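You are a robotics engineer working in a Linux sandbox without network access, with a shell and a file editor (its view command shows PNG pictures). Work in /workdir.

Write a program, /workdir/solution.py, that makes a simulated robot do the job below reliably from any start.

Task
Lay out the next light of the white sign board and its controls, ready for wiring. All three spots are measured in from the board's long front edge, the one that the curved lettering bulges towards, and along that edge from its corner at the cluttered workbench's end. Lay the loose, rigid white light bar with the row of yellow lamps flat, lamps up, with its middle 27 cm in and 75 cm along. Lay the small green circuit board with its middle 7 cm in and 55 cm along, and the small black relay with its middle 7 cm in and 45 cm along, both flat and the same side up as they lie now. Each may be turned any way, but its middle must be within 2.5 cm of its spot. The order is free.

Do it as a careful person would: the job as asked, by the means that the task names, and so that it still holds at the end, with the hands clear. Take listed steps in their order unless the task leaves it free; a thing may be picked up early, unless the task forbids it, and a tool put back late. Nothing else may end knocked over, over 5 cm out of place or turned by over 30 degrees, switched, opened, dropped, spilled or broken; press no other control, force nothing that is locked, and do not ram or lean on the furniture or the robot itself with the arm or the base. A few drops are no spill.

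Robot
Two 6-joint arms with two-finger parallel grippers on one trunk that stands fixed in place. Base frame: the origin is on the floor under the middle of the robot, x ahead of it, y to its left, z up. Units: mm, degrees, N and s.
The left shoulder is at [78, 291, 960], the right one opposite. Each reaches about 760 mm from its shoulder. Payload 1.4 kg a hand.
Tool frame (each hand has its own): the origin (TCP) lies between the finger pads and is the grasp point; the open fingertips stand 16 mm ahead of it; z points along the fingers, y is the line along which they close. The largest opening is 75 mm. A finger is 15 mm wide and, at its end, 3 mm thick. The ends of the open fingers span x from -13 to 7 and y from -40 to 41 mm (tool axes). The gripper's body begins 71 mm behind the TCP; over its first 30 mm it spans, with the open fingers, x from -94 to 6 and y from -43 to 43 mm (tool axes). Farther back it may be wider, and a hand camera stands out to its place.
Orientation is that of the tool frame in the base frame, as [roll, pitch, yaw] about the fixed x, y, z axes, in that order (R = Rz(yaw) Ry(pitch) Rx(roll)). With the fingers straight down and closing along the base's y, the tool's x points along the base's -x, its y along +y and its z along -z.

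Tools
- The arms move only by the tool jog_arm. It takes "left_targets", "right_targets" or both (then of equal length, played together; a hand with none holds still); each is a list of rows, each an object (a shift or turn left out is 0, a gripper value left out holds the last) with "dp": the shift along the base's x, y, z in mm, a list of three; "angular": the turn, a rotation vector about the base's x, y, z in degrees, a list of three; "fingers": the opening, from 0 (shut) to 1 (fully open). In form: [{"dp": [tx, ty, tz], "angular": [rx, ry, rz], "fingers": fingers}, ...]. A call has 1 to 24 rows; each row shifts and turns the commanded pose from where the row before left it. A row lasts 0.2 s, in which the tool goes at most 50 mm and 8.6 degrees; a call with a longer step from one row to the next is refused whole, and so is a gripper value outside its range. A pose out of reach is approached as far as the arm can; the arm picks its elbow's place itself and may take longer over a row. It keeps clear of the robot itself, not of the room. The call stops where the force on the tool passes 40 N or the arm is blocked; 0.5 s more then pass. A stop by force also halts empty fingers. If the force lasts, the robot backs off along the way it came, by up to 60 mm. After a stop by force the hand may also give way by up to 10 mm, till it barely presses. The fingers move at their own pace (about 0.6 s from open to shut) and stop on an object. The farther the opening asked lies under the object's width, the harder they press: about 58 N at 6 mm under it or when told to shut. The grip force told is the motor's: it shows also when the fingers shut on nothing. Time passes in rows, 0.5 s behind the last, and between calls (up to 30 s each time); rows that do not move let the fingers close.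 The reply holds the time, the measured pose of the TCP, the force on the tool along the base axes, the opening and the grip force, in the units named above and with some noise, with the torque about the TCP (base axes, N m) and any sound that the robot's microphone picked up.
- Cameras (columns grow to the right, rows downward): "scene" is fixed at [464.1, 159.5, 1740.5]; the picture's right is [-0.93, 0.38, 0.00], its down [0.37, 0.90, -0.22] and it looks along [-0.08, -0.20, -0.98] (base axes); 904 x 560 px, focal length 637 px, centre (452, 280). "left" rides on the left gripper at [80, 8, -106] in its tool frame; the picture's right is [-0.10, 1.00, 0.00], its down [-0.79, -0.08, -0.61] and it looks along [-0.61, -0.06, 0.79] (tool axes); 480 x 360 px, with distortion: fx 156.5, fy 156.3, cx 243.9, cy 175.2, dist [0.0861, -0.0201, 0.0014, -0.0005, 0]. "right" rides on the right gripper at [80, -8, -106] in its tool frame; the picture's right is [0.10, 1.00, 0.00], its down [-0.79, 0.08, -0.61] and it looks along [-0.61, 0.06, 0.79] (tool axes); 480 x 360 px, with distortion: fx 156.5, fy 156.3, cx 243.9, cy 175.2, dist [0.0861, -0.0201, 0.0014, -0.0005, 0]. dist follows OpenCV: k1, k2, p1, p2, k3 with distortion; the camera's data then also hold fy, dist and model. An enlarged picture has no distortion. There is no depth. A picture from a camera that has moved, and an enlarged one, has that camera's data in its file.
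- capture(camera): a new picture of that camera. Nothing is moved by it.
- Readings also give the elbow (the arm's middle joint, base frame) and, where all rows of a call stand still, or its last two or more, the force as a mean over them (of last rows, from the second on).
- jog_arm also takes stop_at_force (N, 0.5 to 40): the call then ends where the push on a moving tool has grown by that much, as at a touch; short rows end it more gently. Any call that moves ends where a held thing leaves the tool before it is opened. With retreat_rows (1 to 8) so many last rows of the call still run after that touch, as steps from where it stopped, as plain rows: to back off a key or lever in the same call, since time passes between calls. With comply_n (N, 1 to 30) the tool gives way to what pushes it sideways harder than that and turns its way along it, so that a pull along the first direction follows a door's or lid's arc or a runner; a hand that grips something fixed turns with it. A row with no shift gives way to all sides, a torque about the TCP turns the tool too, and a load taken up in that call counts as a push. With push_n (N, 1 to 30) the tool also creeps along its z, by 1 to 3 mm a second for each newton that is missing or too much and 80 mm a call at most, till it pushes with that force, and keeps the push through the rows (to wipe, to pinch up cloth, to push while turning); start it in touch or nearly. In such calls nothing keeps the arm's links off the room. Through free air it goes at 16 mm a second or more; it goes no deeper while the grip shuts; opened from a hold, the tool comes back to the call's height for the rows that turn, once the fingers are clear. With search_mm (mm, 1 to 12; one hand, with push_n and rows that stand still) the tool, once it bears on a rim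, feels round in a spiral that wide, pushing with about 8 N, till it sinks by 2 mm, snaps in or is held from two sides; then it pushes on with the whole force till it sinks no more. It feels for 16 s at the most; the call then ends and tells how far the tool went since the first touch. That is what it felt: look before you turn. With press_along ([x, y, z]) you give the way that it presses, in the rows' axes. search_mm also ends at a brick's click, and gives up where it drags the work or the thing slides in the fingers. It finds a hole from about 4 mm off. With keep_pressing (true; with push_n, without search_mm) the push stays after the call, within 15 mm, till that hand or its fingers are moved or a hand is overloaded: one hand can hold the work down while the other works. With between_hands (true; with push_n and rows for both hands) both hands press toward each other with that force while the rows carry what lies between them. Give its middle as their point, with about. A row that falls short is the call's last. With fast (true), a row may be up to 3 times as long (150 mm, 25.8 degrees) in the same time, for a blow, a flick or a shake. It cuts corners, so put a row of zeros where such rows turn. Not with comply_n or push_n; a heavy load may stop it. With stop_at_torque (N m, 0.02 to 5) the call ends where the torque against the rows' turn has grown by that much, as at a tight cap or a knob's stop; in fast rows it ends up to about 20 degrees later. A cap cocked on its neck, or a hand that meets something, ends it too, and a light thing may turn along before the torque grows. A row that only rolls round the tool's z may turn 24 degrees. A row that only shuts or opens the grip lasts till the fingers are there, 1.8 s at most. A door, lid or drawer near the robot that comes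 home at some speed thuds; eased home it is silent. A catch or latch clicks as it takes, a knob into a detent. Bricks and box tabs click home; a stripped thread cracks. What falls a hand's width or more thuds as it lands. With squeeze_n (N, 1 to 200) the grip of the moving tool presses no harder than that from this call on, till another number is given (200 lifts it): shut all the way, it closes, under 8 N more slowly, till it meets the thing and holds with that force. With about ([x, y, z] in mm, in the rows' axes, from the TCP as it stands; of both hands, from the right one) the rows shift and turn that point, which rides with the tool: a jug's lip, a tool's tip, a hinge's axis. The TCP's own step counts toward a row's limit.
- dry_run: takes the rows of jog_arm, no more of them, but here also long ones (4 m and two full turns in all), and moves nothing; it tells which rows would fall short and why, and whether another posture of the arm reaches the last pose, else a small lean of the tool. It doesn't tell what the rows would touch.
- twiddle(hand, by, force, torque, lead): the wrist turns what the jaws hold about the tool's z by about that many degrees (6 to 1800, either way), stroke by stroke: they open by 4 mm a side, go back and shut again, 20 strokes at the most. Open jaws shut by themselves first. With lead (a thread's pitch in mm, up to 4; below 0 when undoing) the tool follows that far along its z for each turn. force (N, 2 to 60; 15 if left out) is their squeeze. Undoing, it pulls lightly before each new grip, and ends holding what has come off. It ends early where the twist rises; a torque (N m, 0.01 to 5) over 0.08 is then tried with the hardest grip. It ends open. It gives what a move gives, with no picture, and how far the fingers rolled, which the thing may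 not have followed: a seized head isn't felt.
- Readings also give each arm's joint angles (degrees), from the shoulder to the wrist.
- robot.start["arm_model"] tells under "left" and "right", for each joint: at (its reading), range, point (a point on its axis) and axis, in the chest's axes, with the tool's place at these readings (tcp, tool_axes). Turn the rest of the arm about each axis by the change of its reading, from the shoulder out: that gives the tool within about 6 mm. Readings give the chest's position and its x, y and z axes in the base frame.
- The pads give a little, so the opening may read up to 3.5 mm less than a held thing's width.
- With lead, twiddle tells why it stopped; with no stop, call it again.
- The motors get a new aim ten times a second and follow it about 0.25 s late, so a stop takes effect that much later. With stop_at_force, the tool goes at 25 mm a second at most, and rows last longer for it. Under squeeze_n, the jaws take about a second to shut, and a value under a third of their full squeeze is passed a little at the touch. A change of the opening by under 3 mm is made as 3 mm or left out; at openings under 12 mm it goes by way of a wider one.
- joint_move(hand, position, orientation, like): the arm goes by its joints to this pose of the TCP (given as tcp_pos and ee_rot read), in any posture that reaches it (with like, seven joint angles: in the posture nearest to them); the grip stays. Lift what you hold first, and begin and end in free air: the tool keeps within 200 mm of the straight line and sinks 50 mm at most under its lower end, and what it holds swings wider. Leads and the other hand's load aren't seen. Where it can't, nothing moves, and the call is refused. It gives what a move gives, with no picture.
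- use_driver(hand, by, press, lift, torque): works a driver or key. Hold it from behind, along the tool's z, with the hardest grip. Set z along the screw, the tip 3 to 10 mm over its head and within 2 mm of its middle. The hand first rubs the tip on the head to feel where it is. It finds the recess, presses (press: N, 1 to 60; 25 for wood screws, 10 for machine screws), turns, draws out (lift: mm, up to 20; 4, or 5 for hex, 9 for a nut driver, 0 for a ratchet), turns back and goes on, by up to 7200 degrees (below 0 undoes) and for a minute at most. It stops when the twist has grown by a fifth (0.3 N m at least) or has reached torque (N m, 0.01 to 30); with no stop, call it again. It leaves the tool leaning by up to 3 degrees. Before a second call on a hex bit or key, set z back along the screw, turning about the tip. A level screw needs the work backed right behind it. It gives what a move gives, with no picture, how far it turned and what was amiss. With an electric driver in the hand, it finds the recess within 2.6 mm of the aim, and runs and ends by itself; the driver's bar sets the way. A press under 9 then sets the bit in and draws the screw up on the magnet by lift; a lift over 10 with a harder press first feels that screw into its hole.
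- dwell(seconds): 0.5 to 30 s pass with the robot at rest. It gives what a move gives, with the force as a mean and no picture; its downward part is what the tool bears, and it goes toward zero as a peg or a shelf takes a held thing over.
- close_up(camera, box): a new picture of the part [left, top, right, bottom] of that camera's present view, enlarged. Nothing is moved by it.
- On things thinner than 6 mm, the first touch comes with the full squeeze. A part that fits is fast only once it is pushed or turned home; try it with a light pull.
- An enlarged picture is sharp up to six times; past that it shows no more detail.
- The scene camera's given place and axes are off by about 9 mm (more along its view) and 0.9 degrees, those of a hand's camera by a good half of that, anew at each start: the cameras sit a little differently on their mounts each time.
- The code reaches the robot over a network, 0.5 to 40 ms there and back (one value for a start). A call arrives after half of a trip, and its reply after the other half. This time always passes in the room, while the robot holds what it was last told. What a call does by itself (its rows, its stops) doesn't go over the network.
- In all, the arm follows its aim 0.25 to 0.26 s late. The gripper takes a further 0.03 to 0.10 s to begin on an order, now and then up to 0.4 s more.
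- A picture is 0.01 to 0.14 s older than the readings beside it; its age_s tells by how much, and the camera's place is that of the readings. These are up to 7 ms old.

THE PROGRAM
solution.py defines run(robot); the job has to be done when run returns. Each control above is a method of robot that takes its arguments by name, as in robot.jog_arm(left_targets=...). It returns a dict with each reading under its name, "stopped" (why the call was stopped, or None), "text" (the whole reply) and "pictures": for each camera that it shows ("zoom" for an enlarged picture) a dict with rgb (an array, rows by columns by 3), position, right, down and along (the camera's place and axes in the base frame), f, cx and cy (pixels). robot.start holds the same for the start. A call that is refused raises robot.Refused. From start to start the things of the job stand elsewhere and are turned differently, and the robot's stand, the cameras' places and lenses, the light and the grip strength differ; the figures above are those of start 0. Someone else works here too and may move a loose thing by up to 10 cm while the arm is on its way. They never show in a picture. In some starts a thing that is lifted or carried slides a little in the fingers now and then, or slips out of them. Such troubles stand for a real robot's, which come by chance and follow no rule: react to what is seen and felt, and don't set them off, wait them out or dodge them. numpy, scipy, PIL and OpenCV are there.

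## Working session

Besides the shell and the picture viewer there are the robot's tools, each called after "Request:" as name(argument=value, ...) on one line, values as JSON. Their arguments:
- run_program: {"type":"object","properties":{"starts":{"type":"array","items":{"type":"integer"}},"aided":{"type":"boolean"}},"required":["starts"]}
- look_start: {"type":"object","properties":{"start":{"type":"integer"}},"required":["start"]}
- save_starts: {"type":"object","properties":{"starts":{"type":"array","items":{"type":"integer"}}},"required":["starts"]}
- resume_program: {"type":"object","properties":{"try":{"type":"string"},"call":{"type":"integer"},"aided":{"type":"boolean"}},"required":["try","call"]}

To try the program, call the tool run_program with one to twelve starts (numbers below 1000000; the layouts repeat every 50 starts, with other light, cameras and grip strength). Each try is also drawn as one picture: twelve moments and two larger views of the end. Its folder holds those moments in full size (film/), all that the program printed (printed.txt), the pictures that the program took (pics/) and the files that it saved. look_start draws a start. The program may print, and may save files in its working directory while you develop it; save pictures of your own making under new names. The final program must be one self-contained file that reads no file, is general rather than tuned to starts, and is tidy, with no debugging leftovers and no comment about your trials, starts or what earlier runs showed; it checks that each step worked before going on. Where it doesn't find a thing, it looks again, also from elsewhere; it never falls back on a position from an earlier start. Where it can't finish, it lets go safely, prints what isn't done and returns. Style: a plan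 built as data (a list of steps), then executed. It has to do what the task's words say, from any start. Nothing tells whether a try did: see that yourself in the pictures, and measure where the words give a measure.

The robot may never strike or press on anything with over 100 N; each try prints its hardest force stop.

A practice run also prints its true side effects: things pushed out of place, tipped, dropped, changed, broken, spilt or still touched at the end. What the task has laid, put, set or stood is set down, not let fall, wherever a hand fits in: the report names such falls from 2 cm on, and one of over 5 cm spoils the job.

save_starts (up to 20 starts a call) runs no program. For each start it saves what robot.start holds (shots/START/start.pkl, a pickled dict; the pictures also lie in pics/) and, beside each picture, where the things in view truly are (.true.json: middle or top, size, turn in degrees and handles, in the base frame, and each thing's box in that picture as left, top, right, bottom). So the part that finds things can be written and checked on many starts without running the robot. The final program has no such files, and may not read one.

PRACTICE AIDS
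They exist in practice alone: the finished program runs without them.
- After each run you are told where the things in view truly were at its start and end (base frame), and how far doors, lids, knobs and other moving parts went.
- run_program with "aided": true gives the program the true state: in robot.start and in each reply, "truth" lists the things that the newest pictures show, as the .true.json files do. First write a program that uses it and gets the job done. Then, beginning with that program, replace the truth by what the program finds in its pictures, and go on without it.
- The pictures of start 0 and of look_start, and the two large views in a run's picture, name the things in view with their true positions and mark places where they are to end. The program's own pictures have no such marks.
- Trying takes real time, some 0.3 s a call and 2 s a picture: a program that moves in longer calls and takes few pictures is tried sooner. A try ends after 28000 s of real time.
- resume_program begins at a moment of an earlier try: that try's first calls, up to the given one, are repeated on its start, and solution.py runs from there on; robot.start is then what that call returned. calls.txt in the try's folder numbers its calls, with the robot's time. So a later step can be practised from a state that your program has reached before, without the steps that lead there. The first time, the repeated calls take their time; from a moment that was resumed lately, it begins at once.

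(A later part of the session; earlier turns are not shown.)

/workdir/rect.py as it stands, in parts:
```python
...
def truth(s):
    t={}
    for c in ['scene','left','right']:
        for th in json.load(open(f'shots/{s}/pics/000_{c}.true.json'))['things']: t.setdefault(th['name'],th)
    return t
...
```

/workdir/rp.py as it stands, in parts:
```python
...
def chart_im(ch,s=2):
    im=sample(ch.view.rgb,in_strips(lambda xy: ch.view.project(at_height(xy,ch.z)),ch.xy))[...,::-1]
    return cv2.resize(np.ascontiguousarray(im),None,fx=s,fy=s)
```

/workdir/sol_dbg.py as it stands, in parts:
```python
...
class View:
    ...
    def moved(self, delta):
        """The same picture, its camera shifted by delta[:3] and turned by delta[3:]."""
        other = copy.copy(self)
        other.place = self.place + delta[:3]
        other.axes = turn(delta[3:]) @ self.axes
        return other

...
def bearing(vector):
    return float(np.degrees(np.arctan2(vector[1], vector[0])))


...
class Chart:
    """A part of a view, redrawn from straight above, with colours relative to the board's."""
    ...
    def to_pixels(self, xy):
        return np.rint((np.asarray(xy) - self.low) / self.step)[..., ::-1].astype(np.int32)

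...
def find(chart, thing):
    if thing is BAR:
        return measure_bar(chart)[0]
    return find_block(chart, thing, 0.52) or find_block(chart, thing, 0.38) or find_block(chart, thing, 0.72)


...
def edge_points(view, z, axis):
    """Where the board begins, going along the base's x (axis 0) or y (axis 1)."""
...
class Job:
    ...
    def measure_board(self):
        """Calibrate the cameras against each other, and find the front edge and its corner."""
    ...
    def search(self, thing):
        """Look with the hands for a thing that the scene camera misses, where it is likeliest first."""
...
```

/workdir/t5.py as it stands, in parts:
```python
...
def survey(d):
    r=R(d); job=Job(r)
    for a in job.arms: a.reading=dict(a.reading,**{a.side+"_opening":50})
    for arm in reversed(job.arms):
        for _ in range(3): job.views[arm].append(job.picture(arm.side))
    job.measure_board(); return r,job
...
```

```bash
cd /workdir && cat src/b_things.py src/c_board.py
```

```text
Thing = namedtuple("Thing", "name size inward along")
Pose = namedtuple("Pose", "xy yaw")

# size: length, width and the height of the sides that the fingers pinch
BAR = Thing("light bar", (240, 14, 6), 270, 750)
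CIRCUIT = Thing("circuit board", (40, 20, 2), 70, 550)
RELAY = Thing("relay", (24, 19, 9), 70, 450)
THINGS = (RELAY, CIRCUIT, BAR)
BAR_MARKS = np.r_[np.linspace(-105, 85, 12), 110]  # lamps and pad, from the bar's middle


def heading(yaw):
    return np.array([np.cos(np.radians(yaw)), np.sin(np.radians(yaw))])


def bearing(vector):
    return float(np.degrees(np.arctan2(vector[1], vector[0])))


def wrap(angle, period=360):
    return (angle + period / 2) % period - period / 2


def outline(pose, length, width):
    corners = np.array([[1, 1], [1, -1], [-1, -1], [-1, 1]]) * (length / 2, width / 2)
    return pose.xy + corners @ np.array([heading(pose.yaw), heading(pose.yaw + 90)])


class Chart:
    """A part of a view, redrawn from straight above, with colours relative to the board's."""

    def __init__(self, view, z, low, high, step=1.0):
        self.view, self.z, self.low, self.step = view, z, np.array(low, float), step
        axes = [np.arange(a, b, step).astype(np.float32) for a, b in zip(low, high)]
        self.xy = np.stack(np.meshgrid(*axes, indexing="ij"), -1)
        pixels = in_strips(lambda xy: view.project(at_height(xy, z)), self.xy)
        self.seen = view.contains(pixels, 2)
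        rgb = sample(view.rgb.astype(np.float32), pixels) + 2
        grey = blur(rgb.mean(2), 1 / step)
        white = np.percentile(grey[self.seen], 85) if self.seen.any() else 255.0
        near = cv2.dilate(grey, np.ones((self.cells(41),) * 2, np.uint8))
        paper = (self.seen & (grey > 0.6 * white) & (grey > 0.72 * near)).astype(np.float32)
        box = (self.cells(71),) * 2
        mean = (rgb * paper[..., None]).sum((0, 1)) / (paper.sum() + 1) + 1
        local = ((cv2.blur(rgb * paper[..., None], box) + 0.01 * mean)
                 / (cv2.blur(paper, box)[..., None] + 0.01))
        log = np.log(rgb / local)
        self.light = np.exp(log.mean(2))
        self.green = log[..., 1] - (log[..., 0] + log[..., 2]) / 2
        self.warm = (log[..., 0] + log[..., 1]) / 2 - log[..., 2]
        self.blue = log[..., 2] - log[..., 0]

    def cells(self, mm):
        return int(mm / self.step) // 2 * 2 + 1

    def to_xy(self, pixels):
        return self.low + np.asarray(pixels, float).reshape(-1, 2)[:, ::-1] * self.step

    def to_pixels(self, xy):
        return np.rint((np.asarray(xy) - self.low) / self.step)[..., ::-1].astype(np.int32)

    def region(self, polygon):
        mask = np.zeros(self.seen.shape, np.uint8)
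        return cv2.fillConvexPoly(mask, self.to_pixels(polygon), 1) > 0

    def shadow(self, points):
        """Where points above the board appear in this chart."""
        place = self.view.place
        return place[:2] + (points[:, :2] - place[:2]) * (place[2] - self.z) / (place[2] - points[:, 2:])


def silhouette(chart, thing, pose):
    base = outline(pose, *thing.size[:2])
    corners = np.vstack([base, chart.shadow(at_height(base, chart.z + thing.size[2]))])
    return corners[cv2.convexHull((corners - pose.xy).astype(np.float32), returnPoints=False).ravel()]


def outside_by(polygon, points):
    """Signed distances of points from a counter-clockwise convex polygon."""
    edges = np.roll(polygon, -1, 0) - polygon
    normals = edges[:, ::-1] * (1, -1) / (np.linalg.norm(edges, axis=1, keepdims=True) + 1e-9)
    return (points @ normals.T - (polygon * normals).sum(1)).max(1)


def dark_blobs(chart, level):
    """What is black or green, without pen marks and small holes."""
    dark = chart.seen & ((chart.light < level) | (blur(chart.green, 1 / chart.step) > 0.12))
    dark &= blur(chart.warm, 0.5 / chart.step) < 0.6
    dark = cv2.morphologyEx(dark.astype(np.uint8), cv2.MORPH_CLOSE, disc(chart.cells(2)))
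    contours = cv2.findContours(dark, cv2.RETR_LIST, cv2.CHAIN_APPROX_SIMPLE)[0]
    cv2.drawContours(dark, [c for c in contours if cv2.contourArea(c) * chart.step ** 2 < 60], -1, 1, -1)
    return cv2.morphologyEx(dark, cv2.MORPH_OPEN, disc(chart.cells(9)))


def find_block(chart, thing, level):
    """The dark blob that best fits the thing's colour and silhouette, or None."""
    dark = dark_blobs(chart, level)
    best, least = None, 1.6
    for contour in cv2.findContours(dark, cv2.RETR_LIST, cv2.CHAIN_APPROX_NONE)[0]:
        rim = chart.to_xy(contour)
        middle = rim.mean(0)
        expected = cv2.contourArea(silhouette(chart, thing, Pose(middle, 0)).astype(np.float32))
        if not 0.55 < cv2.contourArea(contour) * chart.step ** 2 / expected < 1.7:
            continue
        inside = cv2.drawContours(np.zeros_like(dark), [contour], 0, 1, -1)
        around = (cv2.dilate(inside, disc(chart.cells(17))) > inside)
        if (chart.light[around] > 0.65).mean() < 0.45 or not chart.seen[around].all():
            continue
        if (np.median(chart.green[inside > 0]) > 0.06) != (thing is CIRCUIT):
            continue

        def misfit(p):
            return outside_by(silhouette(chart, thing, Pose(middle + p[:2], p[2])), rim) - p[3]

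        start = middle - silhouette(chart, thing, Pose(middle, 0)).mean(0)
        for yaw in (10, 55, 100, 145):
            fit = least_squares(misfit, np.r_[start, yaw, 0], loss="soft_l1", f_scale=0.5,
                                x_scale=(1, 1, 4, 1), xtol=1e-4, ftol=1e-4)
            error = np.abs(fit.fun).mean() + 0.3 * abs(fit.x[3])
            if error < least:
                best, least = Pose(middle + fit.x[:2], fit.x[2]), error
    return best


def warm_spots(chart):
    """Small warm-coloured spots on light ground, placed at the height of the bar's top."""
    warm = blur(chart.warm * (chart.light > 0.22) * chart.seen, 1.5 / chart.step)
    warm = cv2.morphologyEx(warm, cv2.MORPH_TOPHAT, disc(chart.cells(19)))
    bright = blur(chart.light, 8 / chart.step) > 0.6
    peaks = (warm == cv2.dilate(warm, disc(chart.cells(15)))) & (warm > 0.09) & bright
    core = np.maximum(warm - 0.5 * cv2.dilate(warm, disc(chart.cells(13))), 0)
    window = (chart.cells(11),) * 2
    spots = cv2.blur(chart.xy * core[..., None], window)[peaks] / cv2.blur(core, window)[peaks][:, None]
    place = chart.view.place
    return place[:2] + (spots[np.argsort(-warm[peaks])[:100]] - place[:2]) * (1 - BAR.size[2] / (place[2] - chart.z))


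def longest_row(spots):
    """Which of the spots make the longest straight row that has no wide gap."""
    row = np.zeros(len(spots), bool)
    for i, first in enumerate(spots):
        for second in spots[i + 1:]:
            span = np.linalg.norm(second - first)
            if not 45 < span < BAR.size[0]:
                continue
            way = (second - first) / span
            along, across = (spots - first) @ way, (spots - first) @ (-way[1], way[0])
            members = (np.abs(across) < 2.5) & (along > -1) & (along < span + 1)
            if members.sum() > row.sum() and np.diff(np.sort(along[members])).max() < 48:
                row = members
    return row


def bar_fits(row, needed):
    """Score, pose and apparent scale for each way in which a row matches the bar's lamps and pad."""
    middle = row.mean(0)
    axis = np.linalg.svd(row - middle)[2][0]
    for way in (axis, -axis):
        along = (row - middle) @ way
        for shift in (along[:, None] - BAR_MARKS).ravel():
            spots, marks = np.nonzero(np.abs(along[:, None] - shift - BAR_MARKS) < 4.5)
            if len(spots) >= needed:
                scale, centre = np.polyfit(BAR_MARKS[marks], along[spots], 1)
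                scatter = np.std(along[spots] - scale * BAR_MARKS[marks])
                if scatter < 1.5:
                    yield len(spots) - scatter, Pose(middle + way * centre, bearing(way)), scale


def measure_bar(chart, expected=None):
    """The bar's pose and its apparent scale, or two Nones; part of the bar will do where it is expected."""
    spots, needed = warm_spots(chart), len(BAR_MARKS) - 1
    if expected:
        spots, needed = spots[np.abs((spots - expected.xy) @ heading(expected.yaw + 90)) < 20], 4
    fits = [(-np.inf, None, None)]
    for _ in range(3):
        row = longest_row(spots)
        if row.sum() >= needed:
            fits += [(score - (np.linalg.norm(pose.xy - expected.xy) / 30 if expected else 0), pose, scale)
                     for score, pose, scale in bar_fits(spots[row], needed)]
        spots = spots[~row]
    return max(fits, key=lambda fit: fit[0])[1:]


def find(chart, thing):
    if thing is BAR:
        return measure_bar(chart)[0]
    return find_block(chart, thing, 0.52) or find_block(chart, thing, 0.38) or find_block(chart, thing, 0.72)


def lies_at(view, z, thing, pose):
    """Whether a hand's close view shows the thing at this pose."""
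    reach = thing.size[0] / 2 + 50
    chart = Chart(view, z, pose.xy - reach, pose.xy + reach, 0.7)
    if thing is BAR:
        seen = measure_bar(chart, pose)[0]
        return seen is not None and np.linalg.norm(seen.xy - pose.xy) < 6 and abs(wrap(seen.yaw - pose.yaw, 180)) < 8
    gap = outside_by(silhouette(chart, thing, pose), chart.xy.reshape(-1, 2))
    inside, around = chart.light.ravel()[gap < -3], chart.light.ravel()[(gap > 4) & (gap < 8)]
    level = 0.3 * np.median(inside) + 0.7 * np.median(around)
    return (np.median(inside) < 0.85 * np.median(around) and (inside < level).mean() > 0.85
            and (around < (np.median(inside) + level) / 2).mean() < 0.25)


SCENE_SPREAD = np.array([6, 6, 9, 0.55, 0.55, 0.55])  # likely errors of a camera's place and axes
HAND_SPREAD = np.array([7, 7, 7, 3, 3, 3])
SEARCH_SPREAD = np.array([15, 15, 15, 3.5, 3.5, 3.5])
ENOUGH_MARKS = 25
WORK_AREA = (230, -560), (900, 640)  # what the two arms can cover, as low and high corner


def board_height(scene, view):
    """The height at which a hand picture's marks agree best with the scene picture's."""
    fits = [(*align_roughly(view, scene, z, SEARCH_SPREAD), z) for z in view.place[2] - np.geomspace(170, 480, 12)]
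    fitted, _, z = max(fits, key=lambda fit: fit[1])
    return z + view.place[2] - fitted.place[2]


def bar_ends(view, z):
    """The pixels of the bar's two ends, or None."""
    pose, scale = measure_bar(Chart(view, z, *WORK_AREA))
    if pose is None:
        return None
    half = heading(pose.yaw) * scale * BAR.size[0] / 2
    return view.project(at_height([pose.xy - half, pose.xy + half], z + BAR.size[2]))


def adjust_cameras(scene, views, z):
    """Fit all cameras and the board's height to the shared marks, with the bar as a ruler."""
    cameras = [scene] + views
    fitted, pairs = [scene], []
    for view in views:
        found, matches, good = register(view, scene, z, SEARCH_SPREAD)
        fitted.append(found if good >= ENOUGH_MARKS else None)
        if good >= ENOUGH_MARKS:
            pairs.append((len(fitted) - 1, 0, matches))
    placed = [i for i in range(1, len(cameras)) if fitted[i] is not None]
    if not placed:
        return None
    for i in range(1, len(cameras)):
        others = sorted((j for j in placed if j != i),
                        key=lambda j: np.linalg.norm(cameras[j].place - cameras[i].place))
        if others:
            found, matches, good = register(fitted[i] or cameras[i], fitted[others[0]], z, SEARCH_SPREAD)
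            if good >= ENOUGH_MARKS:
                fitted[i] = fitted[i] or found
                pairs.append((i, others[0], matches))
    spread = np.array([SCENE_SPREAD] + [HAND_SPREAD] * len(views))
    start = [np.zeros(6) if f is None else c.move_to(f) for c, f in zip(cameras, fitted)]
    ruler = bar_ends(scene, z)

    def residuals(x):
        deltas = x[:-1].reshape(-1, 6)
        moved = [camera.moved(delta) for camera, delta in zip(cameras, deltas)]
        marks = [soften(mismatch(moved[i], moved[j], x[-1], matches)) for i, j, matches in pairs]
        if ruler is not None:
            ends = moved[0].on_plane(ruler, x[-1] + BAR.size[2])
            marks.append([(np.linalg.norm(ends[0] - ends[1]) - BAR.size[0]) / 0.3])
        return np.concatenate(marks + [(deltas / spread).ravel()])

    x = least_squares(residuals, np.r_[np.ravel(start), z], x_scale=np.r_[spread.ravel(), 10], max_nfev=40).x
    deltas = x[:-1].reshape(-1, 6)
    return deltas[0], [v.moved(d) if f else None for v, d, f in zip(views, deltas[1:], fitted[1:])], x[-1]


def fit_line(points, tolerance=2.0):
    """Point, direction and supporting points of the line that most of the points lie on."""
    if len(points) < 30:
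        return None
    pairs = points[np.random.default_rng(0).integers(len(points), size=(200, 2))]
    ways = pairs[:, 1] - pairs[:, 0]
    normals = ways[:, ::-1] * (1, -1) / (np.linalg.norm(ways, axis=1, keepdims=True) + 1e-9)
    near = np.abs(normals @ points.T - (normals * pairs[:, 0]).sum(1)[:, None]) < tolerance
    support = points[near[np.argmax(near.sum(1) * (np.linalg.norm(ways, axis=1) > 20))]]
    middle = support.mean(0)
    return middle, np.linalg.svd(support - middle, full_matrices=False)[2][0], support


def edge_points(view, z, axis):
    """Where the board begins, going along the base's x (axis 0) or y (axis 1)."""
    chart = Chart(view, z, (150, -950), (750, 600), 1.5)
    white = cv2.morphologyEx((chart.seen & (chart.light > 0.62)).astype(np.uint8), cv2.MORPH_CLOSE, disc(3))
    white = cv2.morphologyEx(white, cv2.MORPH_OPEN, disc(3))
    count, labels, stats, _ = cv2.connectedComponentsWithStats(white, connectivity=4)
    if count < 2:
        return np.zeros((0, 2))
    board = labels == 1 + stats[1:, cv2.CC_STAT_AREA].argmax()
    board, seen, xy = (np.swapaxes(a, 0, axis) for a in (board, chart.seen, chart.xy))
    first, lines = board.argmax(0), np.arange(board.shape[1])
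    points = xy[first, lines][(first > 4) & seen[first - 4, lines]]
    points[:, axis] -= chart.step / 2
    return points


Board = namedtuple("Board", "corner inward along z")


def find_board(views, z):
    """The front edge, which faces the robot, and its corner at the workbench's end, on the right."""
    fronts = [edge_points(view, z, 0) for view in views]
    front = fit_line(np.vstack(fronts), 2.5)
    if front is None or np.ptp(front[2][:, 1]) < 400:
        return None
    along = front[1] * np.sign(front[1][1])
    inward = np.array([along[1], -along[0]])
    corners = []
    for view, own in zip(views, fronts):
        points = edge_points(view, z, 1)
        depth = (points - front[0]) @ inward
        end = fit_line(points[(depth > 8) & (depth < 130)])
        if end is None or len(end[2]) < 35 or abs(end[1] @ inward) < 0.9:
            continue
        corner = end[0] - end[1] * ((end[0] - front[0]) @ inward) / (end[1] @ inward)
        on_front = own[np.abs((own - front[0]) @ inward) < 6]
        if len(on_front) and abs(((on_front - corner) @ along).min()) < 12:
            corners.append((np.linalg.norm(view.place - at_height(corner, z)) / view.focal[0], corner))
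    last = (front[2] @ along).min()
    corners = [(grain, corner) for grain, corner in corners if corner @ along < last + 15]
    if not corners:
        return None
    grain, places = zip(*corners)
    return Board(np.average(places, axis=0, weights=np.array(grain) ** -2), inward, along, z)
```

```bash
cd /workdir && cat debug_tail.py tr.sh rp.py t5.py dev.py; ls runs shots | head -150
```

```text
# ---------------- development only ----------------
import pickle as _pk, time as _tm
np.set_printoptions(precision=1, suppress=True, linewidth=250)
_LOG = []
_F = open('trace.txt', 'w')
def _t(*a):
    print(*a, file=_F, flush=True)
class _Rec:
    def __init__(s, r): s._r = r; s.start = r.start; s.Refused = r.Refused; s.n = 0
    def __getattr__(s, k):
        f = getattr(s._r, k)
        def g(**kw):
            r = f(**kw); s.n += 1
            if k in ('capture', 'close_up'): _LOG.append((s.n, list(r['pictures'])[0], list(r['pictures'].values())[0]))
            if k == 'jog_arm':
                h = 'left' if 'left_targets' in kw else 'right'; rows = kw[h + '_targets']
                extra = [l for l in r['text'].split('\n') if ':' not in l or l.split(':')[0] not in r or 'sound' in l]
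                if r['stopped'] or extra: _t('      !', s.n, r['stopped'], extra)
                if VERBOSE: _t('      .', s.n, h, len(rows), np.sum([x.get('dp', [0, 0, 0]) for x in rows], 0), r[h + '_tcp_pos'], r[h + '_ee_rot'], r[h + '_opening'], r[h + '_wrist_force'])
            return r
        return g
VERBOSE = True
def _fmt(a):
    if isinstance(a, Arm): return a.side
    if isinstance(a, Stance): return f'{a.arm.side}@{a.xy} yaw {wrap(a.yaw):.0f} lean {a.lean} roll {a.roll}'
    if isinstance(a, (Thing,)): return a.name
    if isinstance(a, (Carry, Drag)): return a.thing.name
    if isinstance(a, (int, float)): return f'{a:.0f}'
    return ''
def execute(job, plan):
    for action, arguments in plan:
        a = arguments[0] if arguments else None
        arm = a if isinstance(a, Arm) else a.arm if isinstance(a, Stance) else a.pick.arm if isinstance(a, (Carry, Drag)) else None
        try:
            action(job, *arguments)
        except Trouble as e:
            _t('   TROUBLE', e); raise
        finally:
            s = f'{job.robot.n:3d} {action.__name__} ' + ' '.join(_fmt(x) for x in arguments)
            if arm and job.board:
                tip, tool = arm.pose()
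                if isinstance(a, Stance): s += f' | err {(tip - a.tip(job.board.z)) @ turn([0, 0, a.yaw])} {rotvec(tool @ a.tool.T) @ turn([0, 0, a.yaw])}'
                else: s += f' | h {tip[2] - job.board.z:.1f}'
                s += f' op {arm.opening} {arm.reading[arm.side + "_grip_force"]}'
                if action.__name__ in ('check_aim', 'correct_arm'): s += f' shift {arm.shift} skew {rotvec(arm.skew)}'
            if action.__name__ == 'measure_board' and job.board:
                s += f'{job.board.corner} {bearing(job.board.inward):.2f} z {job.board.z:.2f} scene {np.round(job.scene_error, 2).tolist()} tips {np.array([(x.tip_in_camera - x.read_tip_in_camera) @ x.tool_in_camera for x in job.arms]).ravel()}'
            if action.__name__ not in ('search', 'look_from_above', 'open_fingers', 'check_hold'): _t(s)
_reg = register
def register(*a):
    r = _reg(*a); _t(f'      reg {r[2]}/{len(r[1].pixels)}'); return r
_nm = next_move
def next_move(job):
    _t(job.robot.n, 'THINGS', [(t.name, p.xy, round(wrap(p.yaw)), round(float(job.off_spot(t)), 1)) for t, p in job.poses.items()])
    t0 = _tm.process_time(); m = _nm(job)
    if m: _t('MOVE', type(m).__name__, m.thing.name, f'cost {m.cost:.0f}', _fmt(m.pick), '->', m.laid.xy, round(wrap(m.laid.yaw)), m.grip if isinstance(m, Carry) and 0 else '', f'{_tm.process_time() - t0:.1f}s')
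    return m
_run = run
def run(robot):
    try: _run(_Rec(robot))
    finally:
        _pk.dump((_LOG, robot.start), open('log.pkl', 'wb')); _t('cpu', _tm.process_time())
#!/bin/bash
# usage: tr.sh runprefix
for d in /workdir/runs/$1_start*; do echo "== $(basename $d)"; grep -E 'MOVE|TROUBLE|measure_b|THINGS' $d/trace.txt | sed -E "s/array//g; s/circuit board/pcb/g; s/light bar/bar/g; s/ roll 0//; s/Carry //; s/scene \[[^]]*\]//" | awk '/THINGS/{n=gsub(/\047/,"")/2; if(n<3)print "MISSING", $0; next}{print}' | cut -c1-${2:-130}; done
from dev import *
import re
def load(d):
    log,start=pickle.load(open(d+'/log.pkl','rb'))
    P={n:p for n,c,p in log}; C={n:c for n,c,p in log}
    T=open(d+'/trace.txt').read()
    l=[x for x in T.split('\n') if 'measure_board' in x][-1]
    z=float(re.search(r' z ([\d.]+)',l)[1]); se=np.array(eval(re.search(r'scene (\[.*?\])',l)[1]))
    def scene_before(n): return V(P[max(k for k in P if k<=n and C[k]=='scene')]).moved(se)
    return P,C,T,z,scene_before
def chart_im(ch,s=2):
    im=sample(ch.view.rgb,in_strips(lambda xy: ch.view.project(at_height(xy,ch.z)),ch.xy))[...,::-1]
    return cv2.resize(np.ascontiguousarray(im),None,fx=s,fy=s)
# replay survey + planner view
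from rp import *
class R:
    def __init__(s,d):
        s.log,s.start=pickle.load(open(d+'/log.pkl','rb')); s.i=0
    def capture(s,camera):
        n,c,p=s.log[s.i]; s.i+=1; assert c==camera; return {'pictures':{c:p}}
def survey(d):
    r=R(d); job=Job(r)
    for a in job.arms: a.reading=dict(a.reading,**{a.side+"_opening":50})
    for arm in reversed(job.arms):
        for _ in range(3): job.views[arm].append(job.picture(arm.side))
    job.measure_board(); return r,job
if __name__=='__main__':
    r,job=survey(sys.argv[1])
    sc=[i for i,(n,c,p) in enumerate(r.log) if c=='scene']
    r.i=sc[int(sys.argv[2])]; job.look_from_above()
    pl=Planner(job,BAR)
    for c in sorted((c for a in job.arms for c in pl.carries(a,job.spot(BAR))),key=lambda c:c.cost)[:12]:
        print(round(c.cost),c.pick.arm.side,round(c.pick.yaw),c.pick.lean,c.grip.behind,round(wrap(c.place.yaw)),c.pick.reachable(pl.z),c.place.reachable(pl.z))
    im=chart_im(job.chart,1); im[pl.free==0]=im[pl.free==0]//2+np.array([0,0,120],np.uint8)
    cv2.imwrite('my/a.png',im)
import pickle,time,sys,glob,os
exec(''.join(open(f'/workdir/src/{n}.py').read() for n in['a_vision','b_things','c_board','d_arm','e_plan','f_job']))
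from rect import truth
from mont import mont
np.set_printoptions(precision=1,suppress=True,linewidth=200)
def V(p):
    return MarkedView(p)
def overlay(v,ref,z=820):
    w,u=warp_ink(v,ref,z)
    im=(np.stack([v.ink,w,w],-1)*-200+200).clip(0,255)*(0.6+0.2*u+0.2*v.usable)[...,None]
    return im.astype(np.uint8)
NM={BAR:'warm white light bar',CIRCUIT:'small green circuit board',RELAY:'small black relay'}
runs:
002_start1
003_start0
004_start1
004_start14
004_start15
004_start16
004_start2
004_start6
004_start7
004_start9
005_start0
005_start14
005_start4
006_start2
006_start7
007_start1
007_start10
007_start11
007_start12
007_start13
007_start3
007_start5
007_start52
007_start6
007_start64
007_start8
007_start9
008_start10
008_start14
008_start15
008_start16
008_start17
008_start18
008_start19
008_start52
008_start54
008_start57
009_start18
010_start18

shots:
0
1
10
11
12
13
14
15
16
17
18
19
2
3
4
5
6
7
8
9
```

View /workdir/start0/pics/000_scene.png

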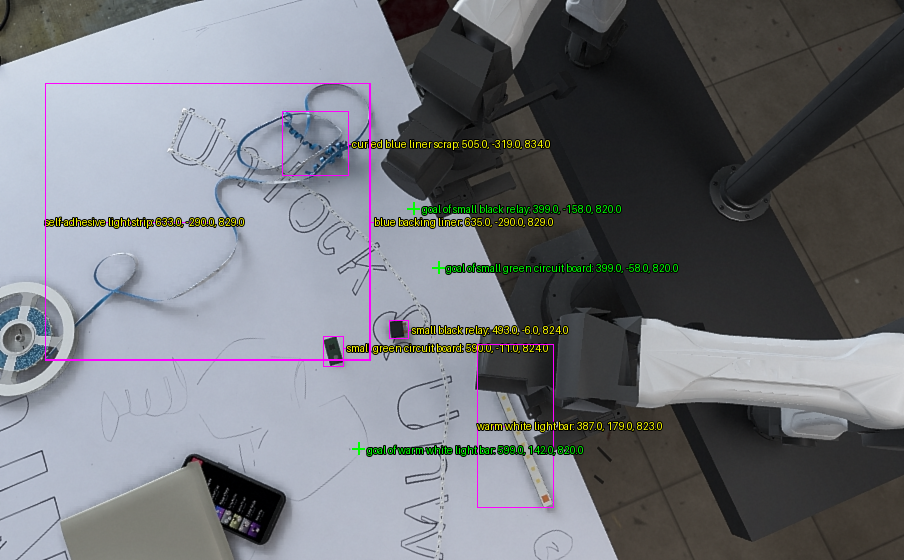

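```bash
cd /workdir && cat rect.py | head -30; cat shots/14/pics/000_scene.true.json | head -c 2500; echo; grep -h measure_board runs/00[4-8]*/trace.txt | cut -c1-200 | head -3; ls runs/008_start14 runs/008_start14/* | head -40
```

```text
import pickle,json,numpy as np,cv2
def truth(s):
    t={}
    for c in ['scene','left','right']:
        for th in json.load(open(f'shots/{s}/pics/000_{c}.true.json'))['things']: t.setdefault(th['name'],th)
    return t
def proj(p,X):
    d=X-p['position'];z=d@p['along'];x=d@p['right']/z;y=d@p['down']/z
    if 'dist' in p:
        k1,k2,p1,p2,k3=p['dist'];r2=x*x+y*y;g=1+k1*r2+k2*r2*r2
        x,y=x*g+2*p1*x*y+p2*(r2+2*x*x),y*g+p1*(r2+2*y*y)+2*p2*x*y
        x[(r2>3.2)|(z<=0)]=1e3
    return np.stack([p['cx']+p['f']*x,p['cy']+p.get('fy',p['f'])*y],-1)
def rect(p,x0,x1,y0,y1,res=1.,z=820):
    xs=np.arange(x1,x0,-res);ys=np.arange(y1,y0,-res)
    X=np.stack(list(np.meshgrid(xs,ys,indexing='ij'))+[np.full((len(xs),len(ys)),z)],-1)
    uv=proj(p,X).astype(np.float32)
    return cv2.remap(p['rgb'],uv[...,0],uv[...,1],cv2.INTER_CUBIC)
if __name__=='__main__':
    ims=[]
    for s in [5,13]:
        st=pickle.load(open(f'shots/{s}/start.pkl','rb'));b=truth(s)['sign board']['top']
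        im=rect(st['pictures']['scene'],b[0]-480,b[0]+300,b[1]-700,b[1]+700)[...,::-1].copy()
        for (a,c) in [(-411,-608),(-341,-158),(-341,-58),(-141,142)]:
            cv2.drawMarker(im,(700-c,300-a),(0,255,0))
        ims.append(im)
    cv2.imwrite('my/r.png',np.vstack(ims))
{"time_s": 0.0, "things": [{"name": "small green circuit board", "centre": [527.0, -13.0, 824.0], "size": [40.0, 20.0, 8.0], "yaw": 148.0, "tilt": 0, "foot_top_z": [820.0, 828.0], "box": [327, 426, 361, 462]}, {"name": "sign board", "top": [740.0, 0.0, 820.0], "size": [1200.0, 780.0], "yaw": -90.0}, {"name": "small black relay", "centre": [585.0, 32.0, 824.0], "size": [19.0, 24.0, 9.0], "yaw": 134.0, "tilt": 0, "foot_top_z": [820.0, 829.0], "box": [358, 483, 384, 510]}, {"name": "warm white light bar", "centre": [367.0, 340.0, 823.0], "size": [240.0, 14.0, 6.0], "yaw": -90.0, "tilt": 0, "foot_top_z": [820.0, 826.0], "box": [541, 337, 728, 369]}, {"name": "curled blue liner scrap", "centre": [505.0, -319.0, 834.0], "corners": [[538.0, -392.0, 837.0], [526.0, -279.0, 829.0], [460.0, -300.0, 831.0], [535.0, -392.0, 838.0]], "top_z": 852.0, "own_corners": [[538.0, -392.0, 837.0], [535.0, -289.0, 829.0], [539.0, -287.0, 827.0], [538.0, -387.0, 837.0]], "lies_open": 0.66, "box": [37, 360, 135, 427]}, {"name": "self-adhesive light strip", "centre": [633.0, -290.0, 829.0], "corners": [[981.0, -155.0, 829.0], [981.0, -155.0, 829.0], [412.0, -343.0, 821.0], [451.0, -418.0, 821.0]], "top_z": 849.0, "own_corners": [[602.0, -295.0, 821.0], [981.0, -155.0, 823.0], [981.0, -155.0, 829.0], [600.0, -300.0, 821.0]], "lies_open": 0.98, "box": [31, 322, 162, 560]}, {"name": "blue backing liner", "centre": [635.0, -290.0, 829.0], "corners": [[980.0, -154.0, 829.0], [980.0, -154.0, 829.0], [412.0, -342.0, 821.0],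 [450.0, -418.0, 821.0]], "top_z": 850.0, "own_corners": [[562.0, -279.0, 826.0], [980.0, -154.0, 823.0], [980.0, -154.0, 829.0], [561.0, -283.0, 822.0]], "lies_open": 0.99, "box": [31, 322, 159, 559]}]}
 18 measure_board Board(corner=array([ 323.6, -614. ]), inward=array([ 1., -0.]), along=array([0., 1.]), z=np.float64(818.0427857023959)) scene [-0.2  1.1  0.3 -0.9 -0.4 -0.1] tips [array([-3.2,  2.3,
 18 measure_board Board(corner=array([ 330.9, -616.8]), inward=array([1., 0.]), along=array([-0.,  1.]), z=np.float64(816.8455303774599)) scene [ -6.6  -7.5 -14.9   0.3   0.1   0.2] tips [array([-1.9,
 18 measure_board Board(corner=array([ 311.8, -665.4]), inward=array([ 1., -0.]), along=array([0., 1.]), z=np.float64(821.8378033641181)) scene [-3.8  0.3 13.9  0.   0.4 -0.1] tips [array([  6.3,  -2.
runs/008_start14/calls.txt
runs/008_start14/film.png
runs/008_start14/log.pkl
runs/008_start14/printed.txt
runs/008_start14/solution.py
runs/008_start14/trace.txt

runs/008_start14:
calls.txt
film
film.png
log.pkl
pics
printed.txt
solution.py
trace.txt

runs/008_start14/film:
00_0s.png
01_20s.png
02_31s.png
03_53s.png
04_65s.png
05_81s.png
06_93s.png
07_113s.png
08_128s.png
09_151s.png
10_169s.png
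11_187s.png

runs/008_start14/pics:
000_left.json
000_left.png
000_right.json
000_right.png
000_scene.json
000_scene.png
005_right.json
005_right.png
```

```bash
cd /workdir && cat > t7.py <<'E'
# survey accuracy: things relative to the corner, measured vs. true
from t5 import *
from multiprocessing import Pool
def one(d):
    s=int(d.split('start')[1])%50
    try: r,job=survey(d)
    except Exception as e: return d+' '+repr(e)
    job.poses={}; sc=[p for n,c,p in r.log if c=='scene'][1]
    ch=Chart(V(sc).moved(job.scene_error),job.board.z,*WORK_AREA)
    t=truth(s); c=np.array(t['sign board']['top'][:2])+(-411,-608); b=job.board; o=[]
    for th in THINGS:
        p=find(ch,th)
        if p and NM[th] in t: o.append(np.array([(p.xy-b.corner)@b.inward,(p.xy-b.corner)@b.along])-(np.array(t[NM[th]]['centre'][:2])-c))
    return f'{d[5:]:14s} corner {b.corner-c} rot {bearing(b.inward):.2f} z {b.z:.1f} | '+' '.join(str(x) for x in o)
with Pool(4) as p:
    for l in p.map(one,sorted(sum([glob.glob(a) for a in sys.argv[1:]],[]))): print(l)
E
nproc; OMP_NUM_THREADS=1 python3 t7.py 'runs/00[78]_start*' 'runs/00[56]_start*'
```

```text
2
005_start0     corner [-5.4 -6. ] rot -0.44 z 818.0 | [1.  3.9] [1.3 3.5] [1.4 3.3]
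005_start14    corner [ 2.1 -8.9] rot 0.04 z 816.8 | [1.2 5.4] [1.1 5.6] [1.8 5.7]
005_start4     corner [-17.2  -7.4] rot -0.49 z 821.8 | [2.  5.4] [1.7 5.3] [1.6 4.9]
006_start2     corner [ 1.9 -5.1] rot 0.04 z 818.1 | [1.6 4.5] [1.8 4.2] [1.7 3.7]
006_start7     corner [ 4.1 -0.7] rot 0.42 z 819.0 | [1.  1.4] [1. 1.] [1.8 0.2]
007_start1     corner [ 8.5 -2.8] rot 0.86 z 822.1 | [-271.9 -316.3] [0.9 4.8] [1.  4.4]
runs/007_start10 FileNotFoundError(2, 'No such file or directory')
007_start11    corner [ 2.6 -5.8] rot 0.33 z 818.4 | [2.1 5.5] [1.7 5.3] [1.4 5.4]
007_start12    corner [15.3 -4. ] rot 0.93 z 818.0 | [-205.3 -414. ] [1.4 5. ] [1.3 5.1]
007_start13    corner [-8.9 -6.2] rot -0.69 z 822.2 | [1.6 6.6] [1.7 5.9] [1.4 5.7]
007_start3     corner [-0.4 -3.7] rot -0.31 z 823.5 | [1.5 2.7] [1.2 2.2] [1.2 1.5]
007_start5     corner [ 4.2 -7.4] rot 0.10 z 818.9 | [1.6 3.8] [1.4 3.3] [1.5 2.9]
runs/007_start52 FileNotFoundError(2, 'No such file or directory')
007_start6     corner [-6.1 -5.2] rot -0.43 z 819.0 | [1.5 1.8] [1.4 2. ] [1.3 2.2]
007_start64    corner [ 0.2 -6.4] rot -0.00 z 818.1 | [1.6 3.1] [1.6 3.1] [1.4 3.5]
007_start8     corner [-2.6  1.1] rot -0.72 z 818.5 | [1.2 4.2] [1.6 3.9] [1.3 3.8]
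007_start9     corner [-5.4 -8.3] rot 0.05 z 818.7 | [1.7 6.5] [1.4 7. ] [1.3 6.7]
008_start10    corner [ 0.3 -2.4] rot -0.16 z 817.9 | [0.2 1.1] [0.7 0.6] [ 0.6 -0.3]
008_start14    corner [ -0.4 -14.7] rot -0.22 z 814.4 | [ 2.6 11.5] [ 2.3 11.2] [ 2.2 11.9]
008_start15    corner [ -8.2 -13.9] rot -0.54 z 815.9 | [1.3 3.1] [0.9 3.2] [1.1 2.7]
008_start16    corner [-6.7 -3.6] rot -0.24 z 819.6 | [1.7 5.7] [1.8 4.8] [1.5 4.7]
008_start17    corner [-7.3 -9.6] rot -0.37 z 817.4 | [-333.  -406.4] [1.8 5.7] [1.6 5.7]
008_start18    corner [ -2.5 -14.8] rot -0.25 z 818.7 | [1.4 3.8] [1.1 3.7] [1.3 3.1]
008_start19    corner [ 1.8 -5.4] rot -0.00 z 817.7 | [1.9 4.4] [1.8 4.6] [1.8 4.8]
008_start52    corner [ 4.9 -0. ] rot 0.50 z 818.9 | [0.5 3.8] [0.7 3.5] [0.9 3.2]
008_start54    corner [-4.9 -5.3] rot -0.42 z 814.1 | [2.1 5.2] [1.9 5.4] [1.6 5.1]
008_start57    corner [-4.  -0.5] rot -0.30 z 820.8 | [0.6 1.3] [0.9 0.6] [ 1.5 -0.2]
```

```bash
cd /workdir && for d in 007_start1 007_start12 008_start17; do grep -E 'THINGS' runs/$d/trace.txt | head -2 | cut -c1-220; done; python3 - <<'E'
from rect import truth
for s in (1,12,17): print(s,truth(s)['small black relay'])
E
```

```text
33 THINGS [('circuit board', array([666.9,  53.3]), 63, 304.6), ('light bar', array([436.3, 103.4]), 91, 218.4), ('relay', array([ 526.2, -148.9]), 105, 134.1)]
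49 THINGS [('relay', array([ 526.5, -148.2]), 22, 134.9), ('circuit board', array([666.9,  53.2]), 63, 304.6), ('light bar', array([436.3, 103.4]), 91, 218.4)]
28 THINGS [('circuit board', array([555.2, -14.7]), 68, 221.8), ('light bar', array([387.4, 156.7]), 91, 176.9), ('relay', array([478.5, -57.3]), 151, 195.9)]
60 THINGS [('relay', array([ 356.8, -212.6]), 106, 1.7), ('circuit board', array([555.2, -14.8]), 68, 221.8), ('light bar', array([387.4, 156.7]), 91, 176.9)]
24 THINGS [('circuit board', array([605.1,  35.3]), 48, 259.9), ('light bar', array([380.1, 227.8]), 90, 261.7), ('relay', array([647.2, -20.6]), 60, 320.6)]
61 THINGS [('circuit board', array([ 403.3, -116.4]), 27, 8.2), ('light bar', array([380.1, 227.8]), 90, 261.7), ('relay', array([645.6, -21.5]), 67, 318.8)]
1 {'name': 'small black relay', 'centre': [526.0, -155.0, 824.0], 'size': [19.0, 24.0, 9.0], 'yaw': -74.0, 'tilt': 0, 'foot_top_z': [820.0, 829.0], 'box': [387, 212, 405, 231]}
12 {'name': 'small black relay', 'centre': [472.0, -62.0, 824.0], 'size': [19.0, 24.0, 9.0], 'yaw': -121.0, 'tilt': 0, 'foot_top_z': [820.0, 829.0], 'box': [406, 412, 426, 432]}
17 {'name': 'small black relay', 'centre': [649.0, -16.0, 824.0], 'size': [19.0, 24.0, 9.0], 'yaw': -33.0, 'tilt': 0, 'foot_top_z': [820.0, 829.0], 'box': [344, 487, 367, 510]}
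```

```bash
cd /workdir && cat > t8.py <<'E'
from t5 import *
import t5
g=t5.Job.measure_board.__globals__
ims=[]
for d in sys.argv[1:]:
    keep={}
    fb=g['find_board']
    def spy(views,z): keep['v']=views; return fb(views,z)
    g['find_board']=spy
    r,job=survey(d); g['find_board']=fb
    b=job.board; row=[]
    for v in keep['v'][:3]:
        ch=Chart(v,b.z,b.corner-(60,60),b.corner+(200,140),0.6)
        im=chart_im(ch,1)
        for ax,col in ((0,(0,255,0)),(1,(0,0,255))):
            for p in ch.to_pixels(edge_points(v,b.z,ax)): cv2.circle(im,tuple(map(int,p)),0,col)
        cv2.drawMarker(im,tuple(map(int,ch.to_pixels(b.corner))),(255,0,255))
        row.append(im)
    ims.append(np.hstack(row))
cv2.imwrite('my/a.png',np.vstack(ims))
E
python3 t8.py runs/008_start14 runs/008_start10
```

```text
(no output)
```

View /workdir/my/a.png

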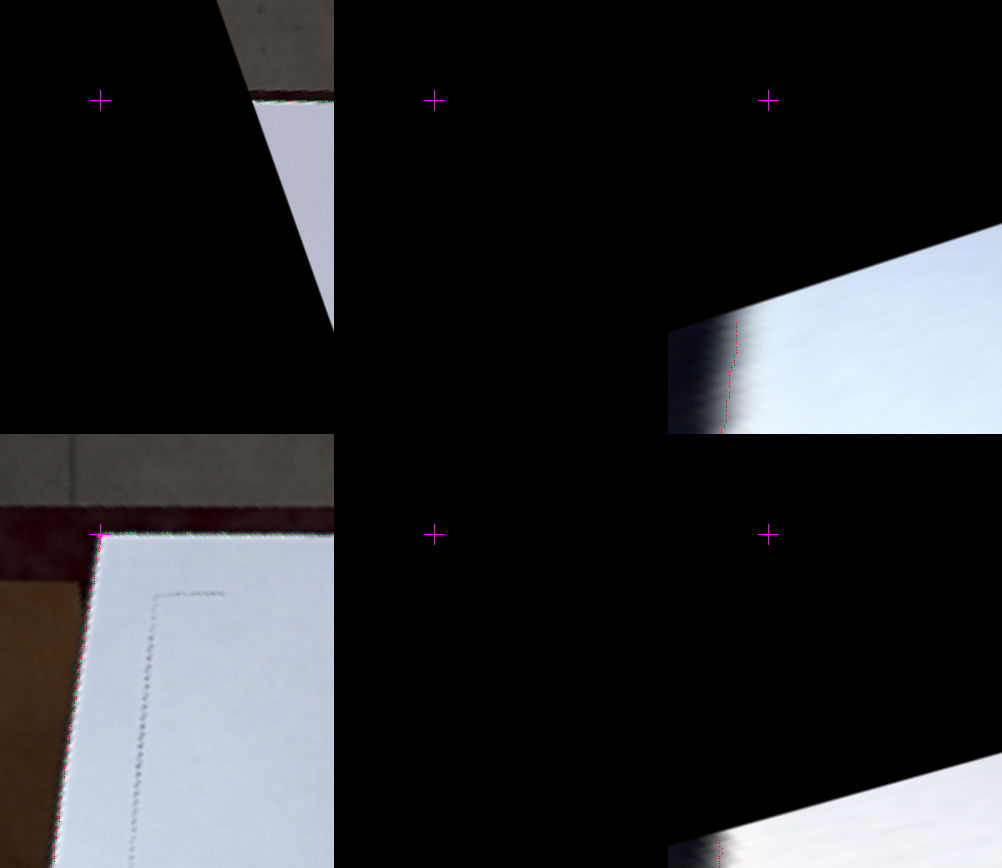

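```bash
cd /workdir && sed -i "s/keep\['v'\]\[:3\]/keep['v'][-3:]/" t8.py && python3 t8.py runs/008_start14 runs/008_start10 && cp my/a.png my/b.png && python3 - <<'E'
import cv2,numpy as np,glob
fs=sorted(glob.glob('runs/008_start14/pics/*_right.png'))[1:4]; print(fs)
cv2.imwrite('my/a.png',np.hstack([cv2.imread(f) for f in fs]))
E
```

```text
['runs/008_start14/pics/005_right.png', 'runs/008_start14/pics/007_right.png', 'runs/008_start14/pics/010_right.png']
```

View /workdir/my/b.png

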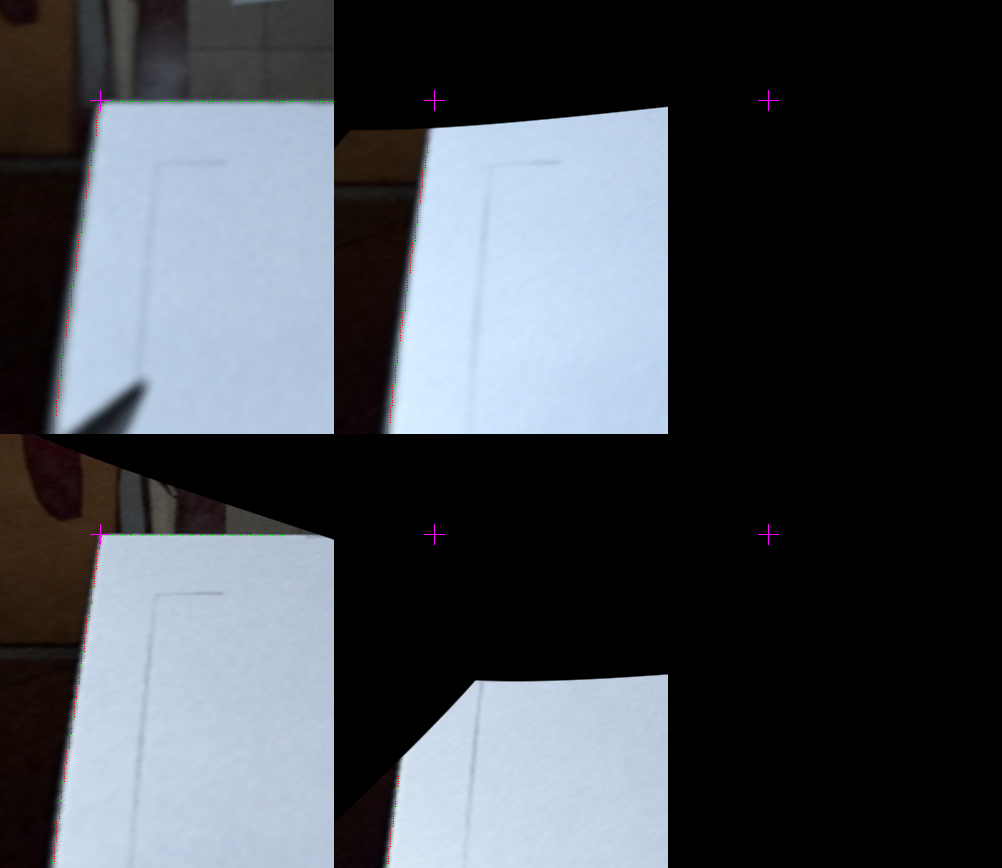

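View /workdir/my/a.png

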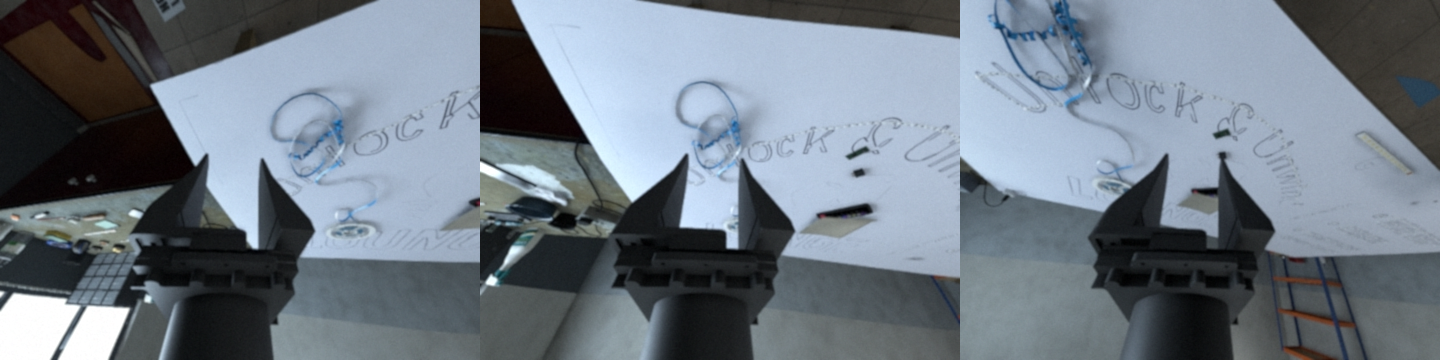

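```bash
cd /workdir && ls runs/008_start14/pics/*scene.png | head -3; cp $(ls runs/008_start14/pics/*scene.png | sed -n 2p) my/a.png; grep -E 'THINGS|MOVE' runs/008_start14/trace.txt | cut -c1-200
```

```text
runs/008_start14/pics/000_scene.png
runs/008_start14/pics/023_scene.png
runs/008_start14/pics/024_scene.png
19 THINGS [('relay', array([589.7,  27.8]), 45, 276.0), ('circuit board', array([531.2, -17.3]), 147, 141.9), ('light bar', array([372.4, 337. ]), 90, 311.3)]
MOVE Carry circuit board cost 33 left@[531.2 -17.3] yaw -33 lean 22 roll 0 -> [400.7 -73. ] 132  2.1s
56 THINGS [('relay', array([589.7,  27.8]), 45, 276.0), ('circuit board', array([406.6, -78. ]), -48, 7.7), ('light bar', array([372.4, 337. ]), 90, 311.3)]
MOVE Carry relay cost 33 left@[589.7  27.8] yaw -45 lean 31 roll 0 -> [ 400.3 -173. ] 36  1.2s
93 THINGS [('relay', array([ 402.4, -177.8]), 33, 5.2), ('circuit board', array([406.6, -78. ]), 132, 7.8), ('light bar', array([372.4, 337. ]), 90, 311.3)]
MOVE Carry light bar cost 56 left@[372.3 312. ] yaw 90 lean 25 roll 0 -> [601.5 126.2] -63  0.8s
125 THINGS [('relay', array([ 402.4, -177.8]), 33, 5.2), ('circuit board', array([406.6, -78. ]), 132, 7.8), ('light bar', array([602.2, 123.2]), -63, 3.1)]
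```

View /workdir/my/a.png

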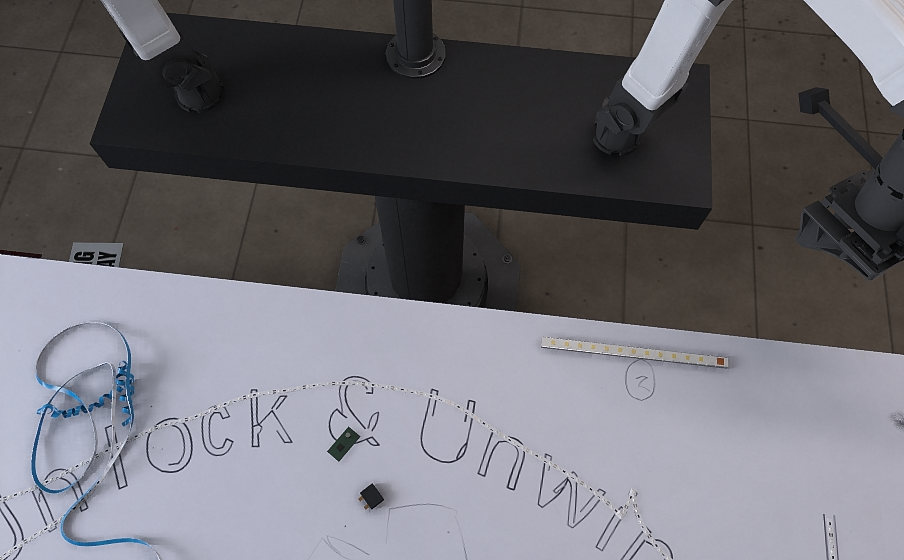

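```bash
cd /workdir && cat > t9.py <<'E'
import re,glob,sys,numpy as np
np.set_printoptions(precision=1,suppress=True)
num=lambda s:np.array([float(x) for x in re.findall(r'-?\d+\.?\d*(?:e-?\d+)?',s)])
for d in sorted(sum([glob.glob(a) for a in sys.argv[1:]],[])):
    T=open(d+'/trace.txt').read().split('MOVE ')[1:]
    for blk in T:
        head=blk.split('\n')[0]
        if not head.startswith('Carry') or 'TROUBLE' in blk or 'THINGS' not in blk: continue
        name=re.match(r'Carry (.*?) cost',head)[1]; tgt=num(head.split('->')[1])[:2]
        ds=re.findall(r'descend (\w+)@.*? yaw (-?\d+) lean (\d+).*?err \[(.*?)\]',blk)
        m=re.search(name+r"', array\(\[(.*?)\]",blk.split('THINGS')[1])
        if not m: continue
        e=num(m[1])-tgt; y=np.radians(float(ds[1][1])); e=np.array([e[0]*np.cos(y)+e[1]*np.sin(y),-e[0]*np.sin(y)+e[1]*np.cos(y)])
        e1,e2=num(ds[0][3]),num(ds[1][3])
        print(f'{d[5:]:12s} {name[:5]} {ds[0][0][0]} lean {ds[0][2]} pick {e1} place {e2} result {e} rest {e-(e2-e1)[:2]}')
E
python3 t9.py 'runs/00[78]_start*' | column -t -s'|' | cut -c1-150
```

```text
bash: column: command not found
```

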